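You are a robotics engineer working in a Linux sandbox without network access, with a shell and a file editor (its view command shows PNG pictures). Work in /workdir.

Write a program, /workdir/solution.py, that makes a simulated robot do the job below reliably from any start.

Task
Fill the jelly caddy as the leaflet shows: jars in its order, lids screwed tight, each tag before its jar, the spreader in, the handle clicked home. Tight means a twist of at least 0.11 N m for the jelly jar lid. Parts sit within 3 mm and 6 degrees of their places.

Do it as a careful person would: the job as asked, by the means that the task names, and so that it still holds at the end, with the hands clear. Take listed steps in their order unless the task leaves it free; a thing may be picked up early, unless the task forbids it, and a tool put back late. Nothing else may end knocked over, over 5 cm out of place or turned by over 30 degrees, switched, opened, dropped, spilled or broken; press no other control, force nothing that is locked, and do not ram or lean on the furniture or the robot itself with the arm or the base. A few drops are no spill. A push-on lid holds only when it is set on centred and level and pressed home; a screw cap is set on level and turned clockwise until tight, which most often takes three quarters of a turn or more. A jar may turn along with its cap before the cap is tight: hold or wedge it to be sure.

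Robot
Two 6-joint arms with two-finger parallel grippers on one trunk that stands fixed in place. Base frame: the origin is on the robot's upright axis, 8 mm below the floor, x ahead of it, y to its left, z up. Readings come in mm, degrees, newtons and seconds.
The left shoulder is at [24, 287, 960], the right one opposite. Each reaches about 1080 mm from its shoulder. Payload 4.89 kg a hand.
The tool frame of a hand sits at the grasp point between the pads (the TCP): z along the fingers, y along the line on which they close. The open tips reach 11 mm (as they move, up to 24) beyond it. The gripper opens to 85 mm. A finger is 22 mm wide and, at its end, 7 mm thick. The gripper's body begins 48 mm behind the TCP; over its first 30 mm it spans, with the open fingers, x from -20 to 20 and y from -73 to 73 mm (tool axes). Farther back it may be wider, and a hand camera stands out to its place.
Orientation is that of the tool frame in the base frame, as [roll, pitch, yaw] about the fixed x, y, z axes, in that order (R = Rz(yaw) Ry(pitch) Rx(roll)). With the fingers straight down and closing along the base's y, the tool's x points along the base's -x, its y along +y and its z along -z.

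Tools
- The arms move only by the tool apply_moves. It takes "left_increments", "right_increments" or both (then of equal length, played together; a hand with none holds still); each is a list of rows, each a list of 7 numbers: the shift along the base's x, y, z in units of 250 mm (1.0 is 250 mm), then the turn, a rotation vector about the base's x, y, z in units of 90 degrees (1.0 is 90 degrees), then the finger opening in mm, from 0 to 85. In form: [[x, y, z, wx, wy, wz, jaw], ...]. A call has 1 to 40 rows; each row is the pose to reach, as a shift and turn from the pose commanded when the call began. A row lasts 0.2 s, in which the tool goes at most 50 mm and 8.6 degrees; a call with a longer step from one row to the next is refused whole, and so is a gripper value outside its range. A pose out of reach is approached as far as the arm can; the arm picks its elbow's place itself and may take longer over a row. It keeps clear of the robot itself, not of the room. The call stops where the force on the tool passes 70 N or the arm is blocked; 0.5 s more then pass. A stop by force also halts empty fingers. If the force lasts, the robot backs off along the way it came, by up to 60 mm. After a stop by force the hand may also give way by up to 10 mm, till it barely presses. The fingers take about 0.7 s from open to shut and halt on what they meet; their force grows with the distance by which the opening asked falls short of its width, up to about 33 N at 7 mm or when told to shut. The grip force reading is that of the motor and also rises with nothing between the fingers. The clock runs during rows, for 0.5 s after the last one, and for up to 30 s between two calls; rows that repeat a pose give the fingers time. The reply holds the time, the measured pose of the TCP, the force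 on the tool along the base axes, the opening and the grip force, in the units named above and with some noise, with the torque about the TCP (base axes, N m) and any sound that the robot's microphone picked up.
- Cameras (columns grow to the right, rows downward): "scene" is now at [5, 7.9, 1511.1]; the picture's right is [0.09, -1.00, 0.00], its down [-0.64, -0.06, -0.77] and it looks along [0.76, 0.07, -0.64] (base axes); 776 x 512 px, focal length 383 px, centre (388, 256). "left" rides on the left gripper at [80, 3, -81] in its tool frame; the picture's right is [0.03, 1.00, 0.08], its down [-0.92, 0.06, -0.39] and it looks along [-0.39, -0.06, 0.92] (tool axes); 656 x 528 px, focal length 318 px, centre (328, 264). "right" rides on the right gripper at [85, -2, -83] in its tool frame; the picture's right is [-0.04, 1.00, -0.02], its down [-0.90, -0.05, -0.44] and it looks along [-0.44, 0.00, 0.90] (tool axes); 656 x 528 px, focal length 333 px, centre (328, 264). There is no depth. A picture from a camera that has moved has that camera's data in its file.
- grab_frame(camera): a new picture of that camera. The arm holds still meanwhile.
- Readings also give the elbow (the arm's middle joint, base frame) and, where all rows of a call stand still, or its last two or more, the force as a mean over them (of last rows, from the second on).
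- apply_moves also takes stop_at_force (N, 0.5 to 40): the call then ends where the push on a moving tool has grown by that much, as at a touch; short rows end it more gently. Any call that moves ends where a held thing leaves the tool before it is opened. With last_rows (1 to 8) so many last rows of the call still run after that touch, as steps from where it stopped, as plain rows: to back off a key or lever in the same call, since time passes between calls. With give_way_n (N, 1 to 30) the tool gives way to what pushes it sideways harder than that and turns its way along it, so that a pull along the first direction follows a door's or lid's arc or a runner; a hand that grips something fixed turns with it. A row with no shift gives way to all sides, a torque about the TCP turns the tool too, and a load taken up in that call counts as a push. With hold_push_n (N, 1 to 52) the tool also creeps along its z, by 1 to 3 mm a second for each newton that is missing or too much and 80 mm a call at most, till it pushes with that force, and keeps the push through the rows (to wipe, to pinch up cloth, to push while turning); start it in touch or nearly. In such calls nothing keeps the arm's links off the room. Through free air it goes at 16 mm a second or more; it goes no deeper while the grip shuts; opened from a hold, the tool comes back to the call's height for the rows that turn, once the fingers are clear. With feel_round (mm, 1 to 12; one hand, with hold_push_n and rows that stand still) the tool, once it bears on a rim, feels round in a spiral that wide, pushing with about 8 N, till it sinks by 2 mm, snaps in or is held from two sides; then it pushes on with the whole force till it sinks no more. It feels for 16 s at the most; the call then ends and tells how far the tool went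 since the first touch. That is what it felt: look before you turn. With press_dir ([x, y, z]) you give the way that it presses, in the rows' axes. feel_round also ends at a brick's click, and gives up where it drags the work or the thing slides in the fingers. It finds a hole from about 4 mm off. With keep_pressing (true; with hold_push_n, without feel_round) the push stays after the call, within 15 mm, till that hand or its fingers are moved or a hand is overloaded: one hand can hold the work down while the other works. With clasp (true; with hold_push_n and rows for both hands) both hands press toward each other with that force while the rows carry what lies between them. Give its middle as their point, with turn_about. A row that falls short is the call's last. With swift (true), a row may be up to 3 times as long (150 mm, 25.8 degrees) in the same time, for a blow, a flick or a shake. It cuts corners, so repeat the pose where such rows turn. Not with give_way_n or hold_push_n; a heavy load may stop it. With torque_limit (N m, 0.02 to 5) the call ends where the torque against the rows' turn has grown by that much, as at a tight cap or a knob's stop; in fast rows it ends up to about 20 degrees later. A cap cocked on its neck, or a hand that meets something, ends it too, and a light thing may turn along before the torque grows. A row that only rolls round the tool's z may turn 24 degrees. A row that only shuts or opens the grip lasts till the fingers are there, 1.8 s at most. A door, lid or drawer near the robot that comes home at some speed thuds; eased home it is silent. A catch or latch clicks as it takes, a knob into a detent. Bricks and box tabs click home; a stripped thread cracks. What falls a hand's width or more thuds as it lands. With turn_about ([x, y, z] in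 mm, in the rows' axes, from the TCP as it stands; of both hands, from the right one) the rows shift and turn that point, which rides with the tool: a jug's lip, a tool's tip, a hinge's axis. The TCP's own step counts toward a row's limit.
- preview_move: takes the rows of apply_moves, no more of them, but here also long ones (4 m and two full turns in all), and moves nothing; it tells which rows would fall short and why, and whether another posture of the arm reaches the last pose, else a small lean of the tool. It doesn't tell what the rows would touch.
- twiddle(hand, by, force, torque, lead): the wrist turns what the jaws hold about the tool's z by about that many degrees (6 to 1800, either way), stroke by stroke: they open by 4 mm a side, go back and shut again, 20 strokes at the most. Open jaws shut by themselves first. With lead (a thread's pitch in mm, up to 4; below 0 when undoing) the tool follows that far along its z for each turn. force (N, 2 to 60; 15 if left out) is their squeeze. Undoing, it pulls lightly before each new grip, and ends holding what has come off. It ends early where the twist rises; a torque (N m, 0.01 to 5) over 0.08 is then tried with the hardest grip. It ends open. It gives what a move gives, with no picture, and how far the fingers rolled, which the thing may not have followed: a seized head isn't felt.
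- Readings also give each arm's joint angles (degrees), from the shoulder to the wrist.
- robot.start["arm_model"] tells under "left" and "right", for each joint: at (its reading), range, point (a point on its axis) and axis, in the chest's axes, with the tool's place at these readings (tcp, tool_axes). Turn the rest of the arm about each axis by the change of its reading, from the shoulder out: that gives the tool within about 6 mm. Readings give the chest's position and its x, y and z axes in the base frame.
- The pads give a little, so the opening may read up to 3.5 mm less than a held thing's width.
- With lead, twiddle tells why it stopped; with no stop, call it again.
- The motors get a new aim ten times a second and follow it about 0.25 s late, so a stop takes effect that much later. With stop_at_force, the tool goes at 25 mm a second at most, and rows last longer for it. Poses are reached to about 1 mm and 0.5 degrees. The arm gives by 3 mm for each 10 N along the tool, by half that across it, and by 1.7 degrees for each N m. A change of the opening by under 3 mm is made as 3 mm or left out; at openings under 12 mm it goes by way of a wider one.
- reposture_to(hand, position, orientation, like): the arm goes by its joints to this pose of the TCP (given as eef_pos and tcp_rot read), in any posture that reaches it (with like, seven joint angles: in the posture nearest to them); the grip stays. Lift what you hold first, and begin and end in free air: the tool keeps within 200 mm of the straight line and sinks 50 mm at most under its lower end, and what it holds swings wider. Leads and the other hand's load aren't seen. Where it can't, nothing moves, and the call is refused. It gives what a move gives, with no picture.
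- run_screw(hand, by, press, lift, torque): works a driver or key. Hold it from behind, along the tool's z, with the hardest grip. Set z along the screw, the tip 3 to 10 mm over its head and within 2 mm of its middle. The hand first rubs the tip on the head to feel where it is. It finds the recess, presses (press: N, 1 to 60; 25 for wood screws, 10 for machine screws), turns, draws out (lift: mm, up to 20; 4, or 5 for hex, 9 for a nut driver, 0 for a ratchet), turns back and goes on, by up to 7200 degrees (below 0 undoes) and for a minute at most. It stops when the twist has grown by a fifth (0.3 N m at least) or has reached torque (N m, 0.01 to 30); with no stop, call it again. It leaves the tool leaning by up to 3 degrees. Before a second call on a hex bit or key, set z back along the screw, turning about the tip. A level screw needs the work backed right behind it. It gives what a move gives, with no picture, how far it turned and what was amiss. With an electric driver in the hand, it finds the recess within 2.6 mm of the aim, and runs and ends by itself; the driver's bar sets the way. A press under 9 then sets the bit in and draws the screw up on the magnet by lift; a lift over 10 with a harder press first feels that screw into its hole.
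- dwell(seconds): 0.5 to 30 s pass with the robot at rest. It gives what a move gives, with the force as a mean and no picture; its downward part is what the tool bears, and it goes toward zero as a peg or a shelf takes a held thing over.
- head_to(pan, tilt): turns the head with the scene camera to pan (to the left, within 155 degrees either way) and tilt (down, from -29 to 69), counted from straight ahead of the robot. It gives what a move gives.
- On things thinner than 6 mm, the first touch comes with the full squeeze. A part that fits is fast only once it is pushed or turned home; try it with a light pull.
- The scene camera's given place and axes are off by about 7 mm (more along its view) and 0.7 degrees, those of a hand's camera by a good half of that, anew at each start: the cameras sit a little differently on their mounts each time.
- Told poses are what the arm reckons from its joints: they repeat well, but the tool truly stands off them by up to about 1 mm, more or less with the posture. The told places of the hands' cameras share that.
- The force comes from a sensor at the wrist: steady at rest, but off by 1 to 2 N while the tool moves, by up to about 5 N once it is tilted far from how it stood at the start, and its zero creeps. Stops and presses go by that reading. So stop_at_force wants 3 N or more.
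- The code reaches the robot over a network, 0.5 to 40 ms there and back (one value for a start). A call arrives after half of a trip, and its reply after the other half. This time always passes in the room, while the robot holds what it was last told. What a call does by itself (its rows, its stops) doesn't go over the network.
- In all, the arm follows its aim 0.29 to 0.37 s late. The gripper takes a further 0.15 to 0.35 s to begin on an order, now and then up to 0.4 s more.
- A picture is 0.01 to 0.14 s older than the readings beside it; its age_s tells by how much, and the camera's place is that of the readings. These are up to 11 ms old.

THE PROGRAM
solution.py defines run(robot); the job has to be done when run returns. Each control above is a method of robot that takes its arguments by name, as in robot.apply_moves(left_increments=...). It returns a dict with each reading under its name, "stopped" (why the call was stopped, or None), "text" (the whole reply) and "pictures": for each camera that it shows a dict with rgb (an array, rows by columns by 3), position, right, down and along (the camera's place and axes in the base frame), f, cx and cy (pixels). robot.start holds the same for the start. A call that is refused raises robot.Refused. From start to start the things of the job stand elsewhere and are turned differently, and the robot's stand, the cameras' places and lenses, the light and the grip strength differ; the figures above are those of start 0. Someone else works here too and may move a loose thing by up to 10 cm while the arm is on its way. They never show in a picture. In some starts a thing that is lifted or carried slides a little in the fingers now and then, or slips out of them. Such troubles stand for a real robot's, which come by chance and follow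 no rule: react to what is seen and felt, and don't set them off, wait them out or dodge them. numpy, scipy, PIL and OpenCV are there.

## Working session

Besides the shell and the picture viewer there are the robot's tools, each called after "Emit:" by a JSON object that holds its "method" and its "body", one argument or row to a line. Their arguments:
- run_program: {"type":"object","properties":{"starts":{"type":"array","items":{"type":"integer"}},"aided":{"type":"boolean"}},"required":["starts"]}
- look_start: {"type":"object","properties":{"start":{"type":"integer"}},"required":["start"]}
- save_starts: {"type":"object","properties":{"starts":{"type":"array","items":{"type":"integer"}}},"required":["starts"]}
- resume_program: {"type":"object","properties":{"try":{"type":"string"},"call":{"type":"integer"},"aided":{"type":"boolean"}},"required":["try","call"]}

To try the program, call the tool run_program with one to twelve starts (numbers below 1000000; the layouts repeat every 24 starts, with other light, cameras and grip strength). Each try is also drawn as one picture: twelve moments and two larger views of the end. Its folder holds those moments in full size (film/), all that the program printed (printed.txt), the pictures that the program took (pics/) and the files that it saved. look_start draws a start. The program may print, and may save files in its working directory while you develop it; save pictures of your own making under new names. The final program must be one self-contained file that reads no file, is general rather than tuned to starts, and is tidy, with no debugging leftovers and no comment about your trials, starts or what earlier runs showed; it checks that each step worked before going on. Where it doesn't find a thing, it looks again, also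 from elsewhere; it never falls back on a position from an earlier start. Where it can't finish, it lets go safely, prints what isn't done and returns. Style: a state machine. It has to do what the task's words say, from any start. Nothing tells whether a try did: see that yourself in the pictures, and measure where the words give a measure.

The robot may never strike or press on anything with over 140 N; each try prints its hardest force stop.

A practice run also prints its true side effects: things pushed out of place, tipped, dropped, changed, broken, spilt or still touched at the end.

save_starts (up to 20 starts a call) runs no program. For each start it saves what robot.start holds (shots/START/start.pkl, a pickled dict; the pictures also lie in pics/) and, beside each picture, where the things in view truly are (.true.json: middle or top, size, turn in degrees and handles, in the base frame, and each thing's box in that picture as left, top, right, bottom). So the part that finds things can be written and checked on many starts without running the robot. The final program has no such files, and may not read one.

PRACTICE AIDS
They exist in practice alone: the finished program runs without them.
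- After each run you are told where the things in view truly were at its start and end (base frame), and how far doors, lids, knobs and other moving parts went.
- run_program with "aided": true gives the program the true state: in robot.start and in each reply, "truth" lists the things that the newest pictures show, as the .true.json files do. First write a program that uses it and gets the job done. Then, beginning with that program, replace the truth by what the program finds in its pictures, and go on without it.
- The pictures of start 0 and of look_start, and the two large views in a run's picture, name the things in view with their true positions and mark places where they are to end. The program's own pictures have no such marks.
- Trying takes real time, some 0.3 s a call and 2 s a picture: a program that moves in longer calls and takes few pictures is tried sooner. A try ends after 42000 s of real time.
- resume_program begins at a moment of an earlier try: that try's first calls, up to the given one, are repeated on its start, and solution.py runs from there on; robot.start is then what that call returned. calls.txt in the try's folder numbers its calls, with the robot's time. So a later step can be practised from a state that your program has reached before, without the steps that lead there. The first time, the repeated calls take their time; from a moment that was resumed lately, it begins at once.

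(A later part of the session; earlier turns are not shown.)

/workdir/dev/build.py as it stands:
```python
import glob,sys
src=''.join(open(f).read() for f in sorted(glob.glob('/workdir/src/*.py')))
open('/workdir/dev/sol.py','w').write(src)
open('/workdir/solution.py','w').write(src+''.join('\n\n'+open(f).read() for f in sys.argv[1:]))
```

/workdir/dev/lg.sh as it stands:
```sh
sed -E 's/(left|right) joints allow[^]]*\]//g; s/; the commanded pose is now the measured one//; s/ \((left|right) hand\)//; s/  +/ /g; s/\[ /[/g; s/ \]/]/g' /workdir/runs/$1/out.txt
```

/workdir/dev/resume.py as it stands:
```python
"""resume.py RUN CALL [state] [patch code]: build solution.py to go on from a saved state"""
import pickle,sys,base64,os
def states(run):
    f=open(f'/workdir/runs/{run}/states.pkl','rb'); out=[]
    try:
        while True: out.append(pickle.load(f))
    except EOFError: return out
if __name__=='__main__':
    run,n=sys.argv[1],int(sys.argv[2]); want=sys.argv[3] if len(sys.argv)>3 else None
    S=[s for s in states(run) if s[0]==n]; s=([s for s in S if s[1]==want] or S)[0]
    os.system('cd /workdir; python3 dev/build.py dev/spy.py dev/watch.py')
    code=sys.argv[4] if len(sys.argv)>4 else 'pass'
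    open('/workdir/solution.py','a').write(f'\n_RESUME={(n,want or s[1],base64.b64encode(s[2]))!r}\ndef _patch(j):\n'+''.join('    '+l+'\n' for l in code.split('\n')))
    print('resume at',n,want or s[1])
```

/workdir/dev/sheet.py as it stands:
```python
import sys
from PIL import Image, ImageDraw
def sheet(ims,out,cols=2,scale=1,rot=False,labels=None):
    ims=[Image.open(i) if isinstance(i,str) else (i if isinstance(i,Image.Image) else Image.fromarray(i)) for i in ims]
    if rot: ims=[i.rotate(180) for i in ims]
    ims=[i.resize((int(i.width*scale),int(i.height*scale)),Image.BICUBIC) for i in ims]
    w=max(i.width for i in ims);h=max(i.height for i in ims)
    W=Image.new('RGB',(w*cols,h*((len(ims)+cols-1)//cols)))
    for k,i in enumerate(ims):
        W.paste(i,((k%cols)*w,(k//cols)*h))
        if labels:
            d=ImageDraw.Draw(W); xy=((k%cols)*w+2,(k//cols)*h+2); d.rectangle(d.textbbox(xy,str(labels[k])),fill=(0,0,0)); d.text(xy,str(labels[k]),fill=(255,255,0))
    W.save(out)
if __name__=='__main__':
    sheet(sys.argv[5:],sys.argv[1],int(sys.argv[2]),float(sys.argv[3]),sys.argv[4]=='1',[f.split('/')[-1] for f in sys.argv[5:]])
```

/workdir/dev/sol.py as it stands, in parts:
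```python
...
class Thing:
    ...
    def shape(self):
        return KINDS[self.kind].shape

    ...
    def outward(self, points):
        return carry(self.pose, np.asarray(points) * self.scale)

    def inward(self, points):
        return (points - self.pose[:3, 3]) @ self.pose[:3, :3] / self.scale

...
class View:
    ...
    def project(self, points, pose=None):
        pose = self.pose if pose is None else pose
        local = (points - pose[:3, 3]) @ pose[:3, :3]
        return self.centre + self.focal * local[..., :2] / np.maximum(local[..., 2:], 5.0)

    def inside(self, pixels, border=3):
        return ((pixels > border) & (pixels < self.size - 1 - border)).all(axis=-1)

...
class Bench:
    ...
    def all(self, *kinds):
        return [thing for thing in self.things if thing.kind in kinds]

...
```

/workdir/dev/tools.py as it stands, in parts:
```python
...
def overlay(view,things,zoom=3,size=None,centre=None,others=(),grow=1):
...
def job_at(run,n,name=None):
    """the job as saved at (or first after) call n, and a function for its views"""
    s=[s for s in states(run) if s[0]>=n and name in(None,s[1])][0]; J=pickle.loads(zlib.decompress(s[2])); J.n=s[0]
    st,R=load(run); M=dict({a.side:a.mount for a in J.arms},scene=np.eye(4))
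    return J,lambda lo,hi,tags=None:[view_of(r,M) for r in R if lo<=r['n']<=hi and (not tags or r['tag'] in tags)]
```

Emit:
{"method": "run_program", "body": {
  "starts": [24,25,26,27,31,32,34,35],
  "aided": true
}}

```text
start 24: the program ran to its end; ended at 1643 s after 573 calls; force stops 0; side effects: none; picture: runs/012_start24/film.png
truly, at the start (base frame, mm): jelly caddy middle [821.0, 6.0, 744.0], turned -91.0 degrees; grape jelly jar middle [709.0, 123.0, 763.0], turned 5.0 degrees; grape tag middle [737.0, -280.0, 756.0], turned -79.0 degrees; cherry jelly jar middle [666.0, 62.0, 763.0], turned -179.0 degrees; cherry tag middle [685.0, -233.0, 756.0], turned -79.0 degrees; peach jelly jar middle [859.0, 255.0, 763.0], turned -69.0 degrees; peach tag middle [727.0, -225.0, 756.0], turned -79.0 degrees; lemon jelly jar middle [826.0, 487.0, 763.0], turned -63.0 degrees; lemon tag middle [696.0, -288.0, 756.0], turned 101.0 degrees; mint jelly jar middle [1008.0, 474.0, 763.0], turned 77.0 degrees; mint tag middle [707.0, -343.0, 756.0], turned -79.0 degrees; wooden spreader middle [748.0, -335.0, 782.0], turned 101.0 degrees; jelly jar lid middle [838.0, -236.0, 739.0], turned 167.0 degrees; jelly jar lid middle [679.0, -125.0, 739.0], turned -109.0 degrees; jelly jar lid middle [848.0, -429.0, 739.0], turned -15.0 degrees; jelly jar lid middle [746.0, 441.0, 739.0], turned 54.0 degrees
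truly, at the end (base frame, mm): jelly caddy middle [823.0, 6.0, 744.0], turned -91.0 degrees; grape jelly jar middle [828.0, 133.0, 771.0], turned -34.0 degrees; grape tag middle [788.0, 134.0, 758.0], turned 89.0 degrees; cherry jelly jar middle [827.0, 69.0, 771.0], turned 146.0 degrees; cherry tag middle [786.0, 70.0, 758.0], turned -91.0 degrees; peach jelly jar middle [825.0, 5.0, 771.0], turned -94.0 degrees; peach tag middle [785.0, 7.0, 758.0], turned 89.0 degrees; lemon jelly jar middle [824.0, -58.0, 771.0], turned -154.0 degrees; lemon tag middle [783.0, -58.0, 758.0], turned -91.0 degrees; mint jelly jar middle [822.0, -122.0, 771.0], turned 86.0 degrees; mint tag middle [782.0, -121.0, 758.0], turned -91.0 degrees; wooden spreader middle [860.0, -91.0, 784.0], turned -92.0 degrees; jelly jar lid middle [825.0, 5.0, 798.0], turned -141.0 degrees; jelly jar lid middle [822.0, -122.0, 798.0], turned -73.0 degrees; jelly jar lid middle [824.0, -58.0, 798.0], turned 35.0 degrees; jelly jar lid middle [828.0, 133.0, 798.0], turned 30.0 degrees
The leaflet shows: grape, cherry, peach, lemon, mint
The caddy is filled.

start 25: the program ran to its end; ended at 2216 s after 781 calls; force stops 0; side effects: none; picture: runs/012_start25/film.png
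truly, at the start (base frame, mm): jelly caddy middle [668.0, 60.0, 729.0], turned -81.0 degrees; grape jelly jar middle [820.0, 28.0, 750.0], turned 73.0 degrees; grape tag middle [832.0, -243.0, 742.0], turned -98.0 degrees; cherry jelly jar middle [772.0, 380.0, 750.0], turned 36.0 degrees; cherry tag middle [780.0, -296.0, 742.0], turned 82.0 degrees; peach jelly jar middle [960.0, 460.0, 750.0], turned 75.0 degrees; peach tag middle [788.0, -237.0, 742.0], turned 82.0 degrees; lemon jelly jar middle [832.0, 261.0, 750.0], turned -7.0 degrees; lemon tag middle [824.0, -302.0, 742.0], turned 82.0 degrees; mint jelly jar middle [942.0, 299.0, 750.0], turned -119.0 degrees; mint tag middle [772.0, -354.0, 742.0], turned -98.0 degrees; wooden spreader middle [816.0, -360.0, 769.0], turned 82.0 degrees; jelly jar lid middle [693.0, -287.0, 724.0], turned -173.0 degrees; jelly jar lid middle [981.0, -125.0, 724.0], turned -125.0 degrees; jelly jar lid middle [915.0, -378.0, 724.0], turned -34.0 degrees; jelly jar lid middle [773.0, 508.0, 724.0], turned -40.0 degrees
truly, at the end (base frame, mm): jelly caddy middle [669.0, 60.0, 729.0], turned -81.0 degrees; grape jelly jar middle [652.0, 193.0, 758.0], turned 36.0 degrees; grape tag middle [609.0, 187.0, 744.0], turned -81.0 degrees; cherry jelly jar middle [662.0, 127.0, 758.0], turned 36.0 degrees; cherry tag middle [620.0, 120.0, 744.0], turned 99.0 degrees; peach jelly jar middle [672.0, 60.0, 758.0], turned 37.0 degrees; peach tag middle [630.0, 54.0, 744.0], turned 99.0 degrees; lemon jelly jar middle [682.0, -6.0, 758.0], turned -24.0 degrees; lemon tag middle [640.0, -12.0, 744.0], turned 98.0 degrees; mint jelly jar middle [692.0, -72.0, 758.0], turned 156.0 degrees; mint tag middle [650.0, -78.0, 744.0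], turned -81.0 degrees; wooden spreader middle [726.0, -33.0, 771.0], turned 99.0 degrees; jelly jar lid middle [682.0, -6.0, 786.0], turned -141.0 degrees; jelly jar lid middle [662.0, 127.0, 787.0], turned -48.0 degrees; jelly jar lid middle [692.0, -72.0, 786.0], turned -45.0 degrees; jelly jar lid middle [672.0, 60.0, 786.0], turned 77.0 degrees
The leaflet shows: grape, cherry, peach, lemon, mint
GRASP: the fingers missed the lid
CARRY: the left arm did not arrive: stopped in row 9 (left hand): the held thing left the tool; the commanded pose is now the measured one
The caddy is filled.

start 26: the program ran to its end; ended at 1899 s after 651 calls; force stops 0; side effects: none; picture: runs/012_start26/film.png
truly, at the start (base frame, mm): jelly caddy middle [805.0, 126.0, 731.0], turned -81.0 degrees; grape jelly jar middle [563.0, 358.0, 752.0], turned -164.0 degrees; grape tag middle [704.0, -267.0, 744.0], turned 141.0 degrees; cherry jelly jar middle [677.0, 123.0, 752.0], turned 98.0 degrees; cherry tag middle [778.0, -270.0, 744.0], turned 141.0 degrees; peach jelly jar middle [587.0, 550.0, 752.0], turned 161.0 degrees; peach tag middle [796.0, -342.0, 744.0], turned 141.0 degrees; lemon jelly jar middle [906.0, 394.0, 752.0], turned 122.0 degrees; lemon tag middle [750.0, -304.0, 744.0], turned 141.0 degrees; mint jelly jar middle [678.0, 426.0, 752.0], turned -31.0 degrees; mint tag middle [732.0, -233.0, 744.0], turned 141.0 degrees; wooden spreader middle [824.0, -308.0, 772.0], turned 141.0 degrees; jelly jar lid middle [1006.0, -219.0, 726.0], turned 117.0 degrees; jelly jar lid middle [729.0, -109.0, 726.0], turned 113.0 degrees; jelly jar lid middle [677.0, -143.0, 726.0], turned 126.0 degrees; jelly jar lid middle [595.0, 255.0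, 726.0], turned 74.0 degrees
truly, at the end (base frame, mm): jelly caddy middle [806.0, 126.0, 731.0], turned -81.0 degrees; grape jelly jar middle [788.0, 259.0, 760.0], turned 157.0 degrees; grape tag middle [747.0, 252.0, 746.0], turned 99.0 degrees; cherry jelly jar middle [799.0, 193.0, 760.0], turned 156.0 degrees; cherry tag middle [757.0, 186.0, 746.0], turned -81.0 degrees; peach jelly jar middle [809.0, 127.0, 760.0], turned 96.0 degrees; peach tag middle [768.0, 120.0, 746.0], turned 99.0 degrees; lemon jelly jar middle [820.0, 61.0, 760.0], turned 97.0 degrees; lemon tag middle [778.0, 54.0, 746.0], turned -81.0 degrees; mint jelly jar middle [830.0, -5.0, 760.0], turned 36.0 degrees; mint tag middle [788.0, -12.0, 746.0], turned -81.0 degrees; wooden spreader middle [863.0, 34.0, 774.0], turned -81.0 degrees; jelly jar lid middle [830.0, -5.0, 789.0], turned 67.0 degrees; jelly jar lid middle [809.0, 127.0, 789.0], turned 60.0 degrees; jelly jar lid middle [820.0, 61.0, 789.0], turned 48.0 degrees; jelly jar lid middle [788.0, 259.0, 789.0], turned -2.0 degrees
The leaflet shows: grape, cherry, peach, lemon, mint
APPROACH: the cherry jar is no longer where it was
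The caddy is filled.

start 27: the program ran to its end; ended at 1966 s after 722 calls; force stops 0; side effects: none; picture: runs/012_start27/film.png
truly, at the start (base frame, mm): jelly caddy middle [743.0, -144.0, 730.0], turned -94.0 degrees; grape jelly jar middle [1030.0, 146.0, 750.0], turned -158.0 degrees; grape tag middle [724.0, -479.0, 742.0], turned -87.0 degrees; cherry jelly jar middle [712.0, 107.0, 750.0], turned 78.0 degrees; cherry tag middle [721.0, -423.0, 742.0], turned -87.0 degrees; peach jelly jar middle [848.0, 112.0, 750.0], turned 40.0 degrees; peach tag middle [685.0, -537.0, 742.0], turned 93.0 degrees; lemon jelly jar middle [713.0, 208.0, 750.0], turned -155.0 degrees; lemon tag middle [682.0, -481.0, 742.0], turned 93.0 degrees; mint jelly jar middle [919.0, 279.0, 750.0], turned -47.0 degrees; mint tag middle [679.0, -425.0, 742.0], turned 93.0 degrees; wooden spreader middle [727.0, -535.0, 769.0], turned 93.0 degrees; jelly jar lid middle [771.0, -633.0, 726.0], turned 51.0 degrees; jelly jar lid middle [944.0, -394.0, 726.0], turned 94.0 degrees; jelly jar lid middle [878.0, -450.0, 726.0], turned 148.0 degrees; jelly jar lid middle [1008.0, -146.0, 726.0], turned -70.0 degrees
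truly, at the end (base frame, mm): jelly caddy middle [744.0, -145.0, 730.0], turned -94.0 degrees; grape jelly jar middle [755.0, -18.0, 757.0], turned -97.0 degrees; grape tag middle [715.0, -15.0, 744.0], turned 86.0 degrees; cherry jelly jar middle [751.0, -82.0, 757.0], turned 23.0 degrees; cherry tag middle [711.0, -79.0, 744.0], turned 86.0 degrees; peach jelly jar middle [746.0, -145.0, 757.0], turned -37.0 degrees; peach tag middle [706.0, -142.0, 744.0], turned 86.0 degrees; lemon jelly jar middle [742.0, -209.0, 757.0], turned 144.0 degrees; lemon tag middle [702.0, -207.0, 744.0], turned -94.0 degrees; mint jelly jar middle [738.0, -273.0, 757.0], turned -36.0 degrees; mint tag middle [697.0, -270.0, 744.0], turned 86.0 degrees; wooden spreader middle [777.0, -243.0, 770.0], turned -94.0 degrees; jelly jar lid middle [738.0, -273.0, 785.0], turned 151.0 degrees; jelly jar lid middle [751.0, -82.0, 785.0], turned 132.0 degrees; jelly jar lid middle [742.0, -209.0, 785.0], turned 169.0 degrees; jelly jar lid middle [746.0, -145.0, 785.0], turned -53.0 degrees
The leaflet shows: grape, cherry, peach, lemon, mint
LET_GO: the grape jar did not stay where it was put
The caddy is filled.

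start 31: the program ran to its end; ended at 1719 s after 619 calls; force stops 0; side effects: none; picture: runs/012_start31/film.png
truly, at the start (base frame, mm): jelly caddy middle [827.0, -114.0, 732.0], turned -94.0 degrees; grape jelly jar middle [1104.0, 187.0, 752.0], turned 178.0 degrees; grape tag middle [724.0, -549.0, 745.0], turned 90.0 degrees; cherry jelly jar middle [961.0, 157.0, 752.0], turned -62.0 degrees; cherry tag middle [769.0, -431.0, 745.0], turned 90.0 degrees; peach jelly jar middle [797.0, 328.0, 752.0], turned 158.0 degrees; peach tag middle [769.0, -490.0, 745.0], turned 90.0 degrees; lemon jelly jar middle [759.0, 182.0, 752.0], turned 36.0 degrees; lemon tag middle [724.0, -490.0, 745.0], turned 90.0 degrees; mint jelly jar middle [695.0, 17.0, 752.0], turned 64.0 degrees; mint tag middle [725.0, -431.0, 745.0], turned 90.0 degrees; wooden spreader middle [768.0, -549.0, 772.0], turned 90.0 degrees; jelly jar lid middle [972.0, -572.0, 727.0], turned -64.0 degrees; jelly jar lid middle [661.0, -226.0, 727.0], turned 31.0 degrees; jelly jar lid middle [654.0, -567.0, 727.0], turned -52.0 degrees; jelly jar lid middle [925.0, 208.0, 727.0], turned -83.0 degrees
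truly, at the end (base frame, mm): jelly caddy middle [828.0, -114.0, 732.0], turned -94.0 degrees; grape jelly jar middle [840.0, 20.0, 760.0], turned 144.0 degrees; grape tag middle [798.0, 22.0, 747.0], turned 87.0 degrees; cherry jelly jar middle [836.0, -47.0, 760.0], turned -96.0 degrees; cherry tag middle [794.0, -45.0, 747.0], turned -94.0 degrees; peach jelly jar middle [831.0, -114.0, 760.0], turned 144.0 degrees; peach tag middle [789.0, -111.0, 747.0], turned -94.0 degrees; lemon jelly jar middle [827.0, -181.0, 760.0], turned 84.0 degrees; lemon tag middle [785.0, -178.0, 747.0], turned -94.0 degrees; mint jelly jar middle [823.0, -247.0, 760.0], turned 24.0 degrees; mint tag middle [780.0, -244.0, 747.0], turned -94.0 degrees; wooden spreader middle [863.0, -216.0, 774.0], turned -94.0 degrees; jelly jar lid middle [836.0, -47.0, 789.0], turned -81.0 degrees; jelly jar lid middle [827.0, -181.0, 789.0], turned 10.0 degrees; jelly jar lid middle [823.0, -247.0, 789.0], turned -87.0 degrees; jelly jar lid middle [840.0, 20.0, 789.0], turned -164.0 degrees
The leaflet shows: grape, cherry, peach, lemon, mint
The caddy is filled.

start 32: the program ran to its end; ended at 2134 s after 743 calls; force stops 0; side effects: none; picture: runs/012_start32/film.png
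truly, at the start (base frame, mm): jelly caddy middle [768.0, 23.0, 737.0], turned 95.0 degrees; grape jelly jar middle [746.0, 286.0, 757.0], turned -176.0 degrees; grape tag middle [726.0, -246.0, 749.0], turned -82.0 degrees; cherry jelly jar middle [835.0, 439.0, 757.0], turned -147.0 degrees; cherry tag middle [734.0, -302.0, 749.0], turned 98.0 degrees; peach jelly jar middle [725.0, 539.0, 757.0], turned -130.0 degrees; peach tag middle [767.0, -240.0, 749.0], turned 98.0 degrees; lemon jelly jar middle [651.0, 353.0, 757.0], turned 19.0 degrees; lemon tag middle [776.0, -296.0, 749.0], turned 98.0 degrees; mint jelly jar middle [605.0, 179.0, 757.0], turned 22.0 degrees; mint tag middle [742.0, -357.0, 749.0], turned -82.0 degrees; wooden spreader middle [784.0, -351.0, 776.0], turned 98.0 degrees; jelly jar lid middle [857.0, -245.0, 733.0], turned 63.0 degrees; jelly jar lid middle [648.0, -51.0, 733.0], turned 143.0 degrees; jelly jar lid middle [971.0, -117.0, 733.0], turned -14.0 degrees; jelly jar lid middle [855.0, 305.0, 733.0], turned 141.0 degrees
truly, at the end (base frame, mm): jelly caddy middle [768.0, 22.0, 737.0], turned 95.0 degrees; grape jelly jar middle [775.0, -105.0, 764.0], turned -148.0 degrees; grape tag middle [815.0, -101.0, 751.0], turned 95.0 degrees; cherry jelly jar middle [770.0, -41.0, 764.0], turned -148.0 degrees; cherry tag middle [810.0, -38.0, 751.0], turned -85.0 degrees; peach jelly jar middle [765.0, 22.0, 764.0], turned 152.0 degrees; peach tag middle [805.0, 25.0, 751.0], turned -85.0 degrees; lemon jelly jar middle [760.0, 85.0, 764.0], turned -28.0 degrees; lemon tag middle [800.0, 88.0, 751.0], turned -86.0 degrees; mint jelly jar middle [755.0, 149.0, 764.0], turned 32.0 degrees; mint tag middle [795.0, 152.0,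 751.0], turned -85.0 degrees; wooden spreader middle [721.0, 114.0, 777.0], turned -85.0 degrees; jelly jar lid middle [770.0, -41.0, 792.0], turned 158.0 degrees; jelly jar lid middle [775.0, -105.0, 792.0], turned -149.0 degrees; jelly jar lid middle [765.0, 22.0, 792.0], turned 16.0 degrees; jelly jar lid middle [755.0, 149.0, 792.0], turned 136.0 degrees
The leaflet shows: grape, cherry, peach, lemon, mint
CARRY: the right arm did not arrive: stopped in row 11 (right hand): the held thing left the tool; the commanded pose is now the measured one
GRASP: the fingers missed the lid
The caddy is filled.

start 34: the program ran to its end; ended at 1682 s after 646 calls; force stops 0; side effects: none; picture: runs/012_start34/film.png
truly, at the start (base frame, mm): jelly caddy middle [668.0, -29.0, 731.0], turned 119.0 degrees; grape jelly jar middle [782.0, 402.0, 750.0], turned 104.0 degrees; grape tag middle [635.0, -326.0, 743.0], turned 110.0 degrees; cherry jelly jar middle [618.0, 268.0, 750.0], turned 21.0 degrees; cherry tag middle [654.0, -378.0, 743.0], turned -70.0 degrees; peach jelly jar middle [538.0, 322.0, 750.0], turned 8.0 degrees; peach tag middle [674.0, -312.0, 743.0], turned 110.0 degrees; lemon jelly jar middle [819.0, 107.0, 750.0], turned 37.0 degrees; lemon tag middle [655.0, -260.0, 743.0], turned 110.0 degrees; mint jelly jar middle [885.0, 252.0, 750.0], turned 164.0 degrees; mint tag middle [616.0, -274.0, 743.0], turned -70.0 degrees; wooden spreader middle [693.0, -364.0, 769.0], turned 110.0 degrees; jelly jar lid middle [742.0, -242.0, 726.0], turned 156.0 degrees; jelly jar lid middle [571.0, -468.0, 726.0], turned -135.0 degrees; jelly jar lid middle [554.0, -322.0, 726.0], turned 150.0 degrees; jelly jar lid middle [717.0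, 273.0, 726.0], turned -73.0 degrees
truly, at the end (base frame, mm): jelly caddy middle [669.0, -28.0, 731.0], turned 119.0 degrees; grape jelly jar middle [728.0, -139.0, 758.0], turned 57.0 degrees; grape tag middle [763.0, -120.0, 745.0], turned 119.0 degrees; cherry jelly jar middle [698.0, -84.0, 758.0], turned 57.0 degrees; peach jelly jar middle [667.0, -30.0, 758.0], turned -63.0 degrees; lemon jelly jar middle [636.0, 25.0, 758.0], turned 57.0 degrees; mint jelly jar middle [606.0, 80.0, 758.0], turned 177.0 degrees; wooden spreader middle [590.0, 35.0, 771.0], turned 119.0 degrees; jelly jar lid middle [667.0, -30.0, 785.0], turned 175.0 degrees; jelly jar lid middle [698.0, -84.0, 785.0], turned -90.0 degrees; jelly jar lid middle [728.0, -139.0, 785.0], turned 136.0 degrees; jelly jar lid middle [606.0, 80.0, 785.0], turned -91.0 degrees; jelly jar lid middle [636.0, 25.0, 785.0], turned 51.0 degrees; caddy handle middle [669.0, -28.0, 791.0], turned -61.0 degrees; address label middle [690.0, 634.0, 796.0], turned -88.0 degrees; brown mailer right front ear middle [548.0, 866.0, 722.0], turned to -0.0 degrees (shut 90.0, open 0.0)
truly, parts that move: brown mailer right front ear turns from 90 (shut) to 0 (open) degrees: -0 at the start, -0 to -0 on the way, -0 at the end
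The leaflet shows: grape, cherry, peach, lemon, mint
The caddy is filled.

start 35: the program ran to its end; ended at 1912 s after 711 calls; force stops 0; side effects: none; picture: runs/012_start35/film.png
truly, at the start (base frame, mm): jelly caddy middle [846.0, -81.0, 735.0], turned -97.0 degrees; grape jelly jar middle [731.0, 276.0, 755.0], turned 172.0 degrees; grape tag middle [707.0, -442.0, 747.0], turned 101.0 degrees; cherry jelly jar middle [967.0, 172.0, 755.0], turned 152.0 degrees; cherry tag middle [685.0, -329.0, 747.0], turned -79.0 degrees; peach jelly jar middle [870.0, 371.0, 755.0], turned -50.0 degrees; peach tag middle [727.0, -321.0, 747.0], turned -79.0 degrees; lemon jelly jar middle [682.0, 111.0, 755.0], turned 139.0 degrees; lemon tag middle [738.0, -377.0, 747.0], turned -79.0 degrees; mint jelly jar middle [694.0, 199.0, 755.0], turned 11.0 degrees; mint tag middle [696.0, -386.0, 747.0], turned -79.0 degrees; wooden spreader middle [749.0, -434.0, 774.0], turned 101.0 degrees; jelly jar lid middle [720.0, -84.0, 730.0], turned 180.0 degrees; jelly jar lid middle [625.0, -433.0, 730.0], turned 132.0 degrees; jelly jar lid middle [816.0, -381.0, 730.0], turned 118.0 degrees; jelly jar lid middle [801.0, 169.0, 730.0], turned 1.0 degrees
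truly, at the end (base frame, mm): jelly caddy middle [847.0, -83.0, 734.0], turned -97.0 degrees; grape jelly jar middle [865.0, 46.0, 762.0], turned 141.0 degrees; grape tag middle [824.0, 51.0, 749.0], turned 83.0 degrees; cherry jelly jar middle [857.0, -18.0, 762.0], turned 141.0 degrees; cherry tag middle [817.0, -14.0, 749.0], turned 83.0 degrees; peach jelly jar middle [850.0, -83.0, 762.0], turned -99.0 degrees; peach tag middle [809.0, -78.0, 749.0], turned 83.0 degrees; lemon jelly jar middle [842.0, -147.0, 762.0], turned 81.0 degrees; lemon tag middle [801.0, -143.0, 749.0], turned 83.0 degrees; mint jelly jar middle [835.0, -212.0, 762.0], turned 21.0 degrees; mint tag middle [794.0, -207.0, 749.0], turned 83.0 degrees; wooden spreader middle [875.0, -184.0, 776.0], turned -97.0 degrees; jelly jar lid middle [842.0, -147.0, 790.0], turned -119.0 degrees; jelly jar lid middle [835.0, -212.0, 790.0], turned -125.0 degrees; jelly jar lid middle [850.0, -83.0, 790.0], turned -131.0 degrees; jelly jar lid middle [865.0, 46.0, 790.0], turned 45.0 degrees
The leaflet shows: grape, cherry, peach, lemon, mint
CARRY: the mint tag could not be lifted: stopped in row 5 (right hand): the held thing left the tool; the commanded pose is now the measured one
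The caddy is filled.
```

View /workdir/runs/012_start25/film.png

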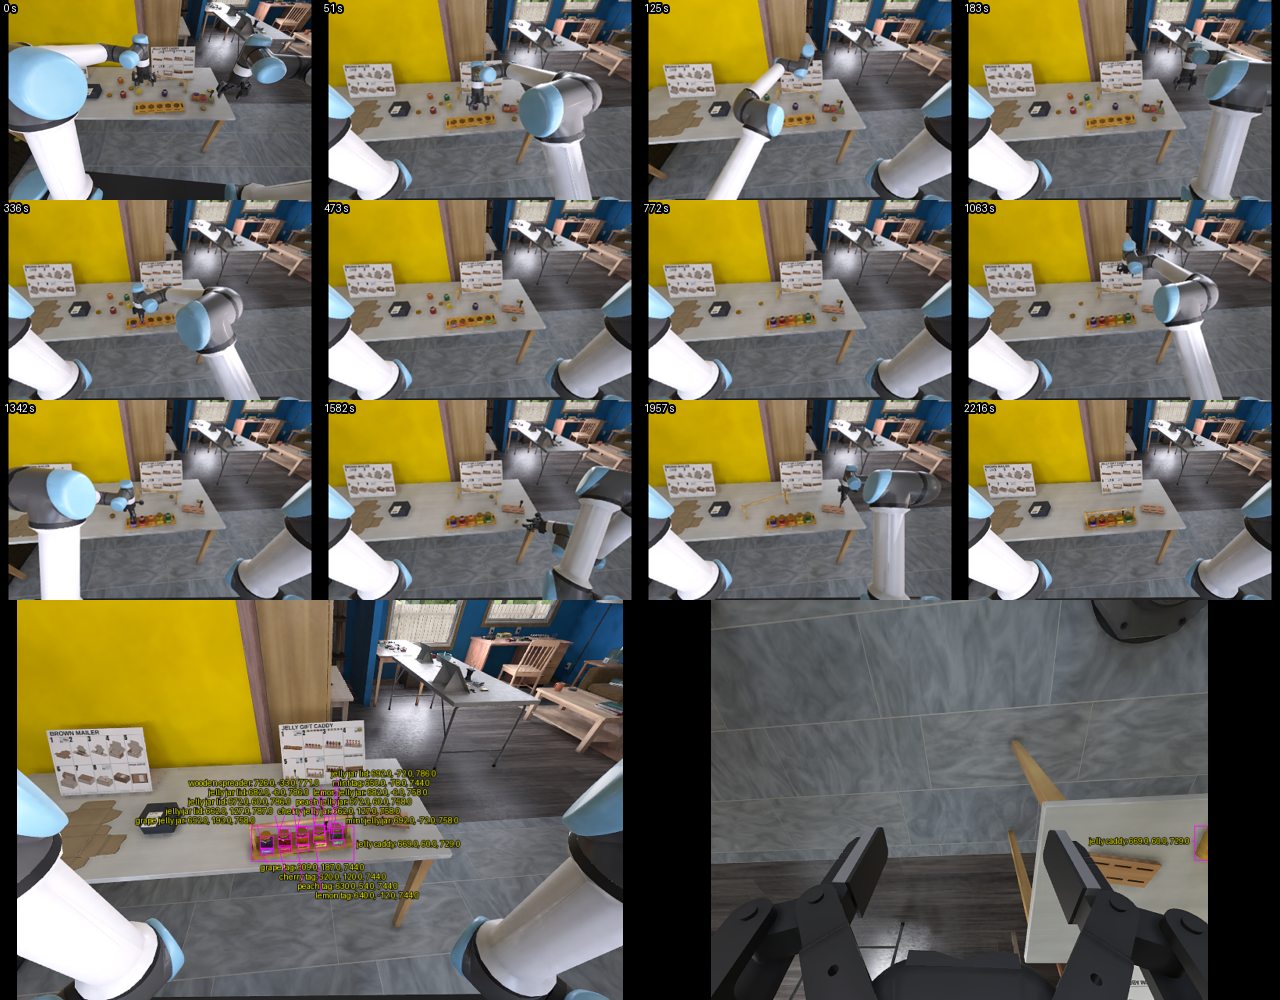

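```bash
cd /workdir && for s in 25 26 27 32 35; do echo "--- $s"; bash dev/lg.sh 012_start$s | grep -B8 -A4 "TROUBLE" | cut -c1-170; done; for s in 24 25 26 27 31 32 34 35; do bash dev/lg.sh 012_start$s | grep "=> in" | awk '{printf "%s:%s/%s ", substr($(NF-4),1,1),$(NF-2),$NF}' | sed 's/\/0 / /g'; echo; done
```

```text
--- 25
 APPROACH @269 t=737
 270 l [429.6 700.2 1080.3] r54 w53.6 F [1. 0.3 0.8] T [-0.02 0.09 -0.01] 
 271 r [694. -286.7 808.1] r0 w56.0 F [-0.1 -0.3 0.9] T [0.07 -0.02 0.] 
 fit the lid n=1 0.73 [-0.3 0.04 -0. 0. -0. -0.]
 GRASP @272 t=778
 273 r [693.7 -286.9 747.6] r0 w56.0 F [-0.4 -0.7 0.6] T [0.14 -0.07 0.01] 
 274 r [693.6 -287.6 743.6] r0 w56.0 F [0.1 -0.6 0.6] T [0.12 0. -0.01] 
 275 r [693.6 -287.6 743.6] r0 w0.0 F [-0.1 -0.7 0.5] T [0.11 -0.04 -0.02] 
!! TROUBLE grasp 275 Trouble('the fingers missed the lid')
 RECOVER @275 t=786
 276 r [693.6 -287.6 743.6] r0 w8.0 F [-0.2 -0.8 0.4] T [0.14 -0.04 -0.03] 
 277 r [693.9 -287.6 808.] r0 w8.0 F [-0.3 -0.3 -0.2] T [0.08 -0.04 -0.01] 
 SURVEY @277 t=789
--
 GRASP @337 t=954
 338 l [772.6 508. 747.6] r18 w56.3 F [1.2 -0.1 1.7] T [0.03 0.14 0.05] 
 339 l [772.7 508.1 743.1] r18 w56.3 F [1.1 -0.1 1.5] T [0.02 0.13 0.02] 
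 340 l [772.7 508.1 743.2] r18 w42.9 F [0.4 0.2 4.7] T [-0.06 0.05 0.01] 
 CARRY @340 t=962
 341 l [772.3 507.9 770.8] r18 w42.9 F [0.9 0.1 0.1] T [-0.01 0.13 0.] 
 342 l [772.3 508.4 835.5] r18 w42.9 F [0.7 0.1 0.9] T [-0.01 0.05 0.02] 
 343 l [714.8 360.6 867.1] r15 w15.7 F [0.2 0.4 1.1] T [-0.04 0.05 0.01] stopped in row 9: the held thing left the tool
!! TROUBLE carry 343 Trouble('the left arm did not arrive: stopped in row 9: the held thing left the tool')
 RECOVER @343 t=968
 344 l [715.2 360.3 787.6] r15 w0.0 F [0.9 -0.2 1.5] T [0.01 0.07 0.02] 
 345 l [714.7 360.6 753.7] r15 w0.0 F [0.6 0.1 1.6] T [-0.04 0.1 0.03] stopped in row 20: the force on the tool changed by as much as was asked; the commanded pose now li
 346 l [714.7 360.6 754.] r15 w8.0 F [1. 0.2 2.2] T [-0.03 0.12 0.01] 
--- 26
 fit the peach tag n=1 0.56 [0.17 -0.19 0.54 0.02 0.01 0.13]
 => in the peach tag offers 0 turned 0
 CHOOSE @170 t=484
== 170 the cherry jar [677. 124. 753.] left tilt 0 w45 cost 1.3 -> the cherry jar [798. 194. 729.] 9s
 APPROACH @170 t=484
 171 r [429.8 -699.9 1079.9] r-54 w52.1 F [0.2 0.6 0.2] T [-0.07 0.04 -0.01] 
 172 l [676.4 123.8 841.] r-22 w58.1 F [0.2 0.4 -0.2] T [-0.04 0.02 0.01] 
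 fit the cherry jar n=1 0.04 [-1.57 -3.23 -0. 0. -0. 0.14]
!! TROUBLE approach 173 Trouble('the cherry jar is no longer where it was')
 RECOVER @173 t=507
 174 l [676.3 123.9 841.1] r-22 w58.1 F [0.5 0.4 -0.2] T [-0.04 0.07 0.01] 
 175 l [676.4 123.8 906.6] r-22 w58.3 F [0.4 0.3 -0.5] T [-0.01 0.06 0.01] 
 SURVEY @175 t=510
--- 27
 299 l [742.6 -16.8 796.8] r-17 w43.3 F [1.3 -1.8 -3.8] T [0.17 -0.05 0.22] 
 300 l [743.7 -15.6 794.2] r-17 w43.3 F [1.1 -1.5 -3.1] T [0.14 -0.02 0.21] 
 301 l [742.7 -16.6 791.4] r-17 w43.3 F [0.8 -1.6 -3.3] T [0.14 -0.05 0.22] 
 302 l [742.9 -16.8 776.2] r-17 w43.3 F [0.3 -1.6 -1.4] T [0.11 -0.06 0.21] stopped in row 20: the force on the tool changed by as much as was asked; the commanded pose n
 LET_GO @302 t=810
 303 l [742.9 -16.7 776.1] r-17 w51.1 F [1. -1.2 -1.5] T [0.11 -0.01 0.18] 
 304 l [693.1 -14.4 817.8] r-18 w51.1 F [1.4 -1.5 -2.2] T [0.15 -0.03 0.21] 
 fit the grape jar n=1 0.39 [0.77 -0.63 -1.17 0.03 -0.09 0.44]
!! TROUBLE let_go 305 Trouble('the grape jar did not stay where it was put')
 RECOVER @305 t=813
 306 l [693.2 -14.2 817.5] r-18 w51.1 F [1.1 -1.5 -2.4] T [0.15 -0.09 0.21] 
 307 l [643.6 -11.7 859.7] r-20 w51.1 F [1.4 -1.3 -2.3] T [0.13 -0.04 0.16] 
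 SURVEY @307 t=816
--- 32
 GRASP @139 t=401
 140 r [734.1 -309. 780.1] r72 w18.1 F [-0.7 0.3 1.1] T [-0.11 -0.12 -0.03] 
 141 r [734.6 -308.1 776.5] r72 w18.1 F [0.2 0.4 0.6] T [-0.11 0.02 0.03] 
 142 r [734.6 -308.1 776.5] r72 w4.8 F [0. 0.6 0.6] T [-0.13 -0.02 0.01] 
 CARRY @142 t=408
 143 r [735.1 -307.9 804.4] r72 w4.8 F [-0.2 0.3 -0.1] T [-0.05 -0.02 -0.01] 
 144 r [738.1 -330.3 865.4] r70 w4.8 F [0.1 1. 0.4] T [-0.14 0.01 0.01] 
 145 r [762.7 -215.2 866.5] r20 w0.0 F [-0.3 -0.2 0.6] T [0.02 -0.06 -0.02] stopped in row 11: the held thing left the tool
!! TROUBLE carry 145 Trouble('the right arm did not arrive: stopped in row 11: the held thing left the tool')
 RECOVER @145 t=415
 146 r [762.9 -215.2 866.3] r20 w8.0 F [-0.1 0.2 0.5] T [-0.05 -0.03 -0.01] 
 147 r [764.5 -222. 930.9] r20 w8.0 F [0.2 0.5 -0.1] T [-0.08 0.03 -0.02] 
 SURVEY @147 t=419
--
 398 l [437.6 684.2 1075.4] r49 w48.4 F [-0.6 -1. -0.3] T [0.18 -0.1 -0.02] 
 399 l [429.7 699.8 1080.2] r54 w48.4 F [-0.3 -0.7 -0.3] T [0.13 -0.04 -0.02] 
 400 r [648.1 -50.6 816.4] r1 w53.2 F [-0.9 -0.7 0.6] T [0.15 -0.13 0.] 
 fit the lid n=1 0.79 [-1.09 -0.95 -0. 0. -0. -0.]
 GRASP @401 t=1176
 402 r [646.8 -51.5 756.3] r1 w53.2 F [-0.6 -0.7 0.7] T [0.15 -0.08 0.] 
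 403 r [646.8 -51.4 751.5] r1 w53.2 F [-0.3 -0.7 0.8] T [0.14 -0.04 0.] 
 404 r [646.8 -51.4 751.6] r1 w0.0 F [0. -0.8 0.6] T [0.15 0. -0.01] 
!! TROUBLE grasp 404 Trouble('the fingers missed the lid')
 RECOVER @404 t=1184
 405 r [646.7 -51.5 750.9] r1 w8.0 F [-0.3 -0.6 1.6] T [0.12 -0.05 -0.01] 
 406 r [646.5 -51.7 816.5] r1 w8.0 F [-0.7 -1.2 0.4] T [0.22 -0.1 -0.02] 
 SURVEY @406 t=1187
--- 35
 fit the mint tag n=1 0.79 [0.4 0.1 -0. 0. -0. 0.03]
 GRASP @70 t=222
 71 r [695. -386.4 780.9] r69 w17.6 F [0.3 0.1 0.4] T [-0.01 0.03 0.03] 
 72 r [696.1 -385.3 775.6] r70 w17.6 F [0.5 -0.4 0.6] T [0.07 0.05 0.01] 
 73 r [696.1 -385.3 775.6] r70 w4.8 F [0.5 -0.8 0.9] T [0.11 0.05 0.02] 
 CARRY @73 t=229
 74 r [695.2 -385.3 803.6] r70 w4.8 F [0.5 0.2 0.1] T [-0.01 0.05 0.01] 
 75 r [695.4 -386.1 856.7] r70 w0.0 F [0.3 -0.3 -0.2] T [0.05 0.04 0.] stopped in row 5: the held thing left the tool
!! TROUBLE carry 75 Trouble('the mint tag could not be lifted: stopped in row 5: the held thing left the tool')
 RECOVER @75 t=232
 76 r [695.3 -386.1 856.9] r70 w8.1 F [0.4 0.2 -0.2] T [-0.02 0.05 0.02] 
 77 r [695. -387.1 921.7] r70 w8.1 F [0.3 0.1 0.4] T [-0.01 0.02 0.01] 
 SURVEY @77 t=236
t:0 t:0 t:0 t:0 t:0 j:0 j:0 j:0 j:0 j:0 l:0/333 l:0/333 l:0/339 l:0/338 l:0 l:0/332 s:0 h:0 
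t:0 t:0 t:0 t:0 t:0 j:0 j:0 j:0 j:0 j:0 l:0/325 l:0/323 l:0/328 l:0 l:0 l:0/327 h:0 l:0 l:0/322 s:0 h:0 
t:0 t:0 t:0 t:0 t:0 j:0 j:0 j:0 j:0 j:1 l:0/416 l:1/413 l:0/418 l:0/411 l:0 l:0/411 s:0 h:0 
t:0 t:1 t:0 t:0 t:0 j:0 j:0 j:0 j:0 l:0/307 l:1/307 l:0/310 l:0 l:3/310 l:0 l:0/311 s:0 h:0 
t:0 t:0 t:0 t:0 t:0 j:0 j:0 j:0 j:0 j:0 j:0 l:0/405 l:0/402 l:0/405 l:1/408 l:0 l:0/403 s:0 h:0 
t:0 t:1 t:0 t:0 t:0 t:0 j:0 j:0 j:0 j:0 j:0 l:0/301 l:0/301 l:0/300 l:0/300 l:0 l:0/307 s:0 h:1 
t:0 t:0 t:0 t:0 t:0 j:0 j:0 j:0 j:0 j:0 l:0/377 l:0/375 l:0/373 l:0/375 l:0/376 s:0 h:0 
t:0 t:0 t:0 t:1 t:0 j:0 j:0 j:0 j:0 j:0 l:0/303 l:0/302 l:0/293 l:1/300 h:0 l:0 l:0/301 s:0 h:1 
```

```bash
cd /workdir && cat > dev/endview.py <<'E'
from tools import *
ims=[]
for run in sys.argv[1:]:
    J,views=job_at(run,0,'finish'); n=[s[0] for s in states(run) if s[1]=='survey'][-1]
    V=views(n,10**6); c=J.caddy
    front=lambda v:(v.inside(v.project(c.outward(c.shape.corners))).all())*5-c.inward(v.eye)[1]/np.linalg.norm(c.inward(v.eye))*2-np.linalg.norm(c.inward(v.eye))/300
    v=max(V,key=front); ims.append(overlay(v,[],1.6,(480,300),c.middle+[0,0,50]))
    if len(sys.argv)<4:
        v=views(0,10**6,['read_leaflet'])[-1]; ims.append(overlay(v,[],1.6,(480,300),J.leaflet.middle))
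sheet(ims,'v/a.png',2)
E
python3 dev/build.py; python3 dev/endview.py 012_start25 012_start35
```

```text
(no output)
```

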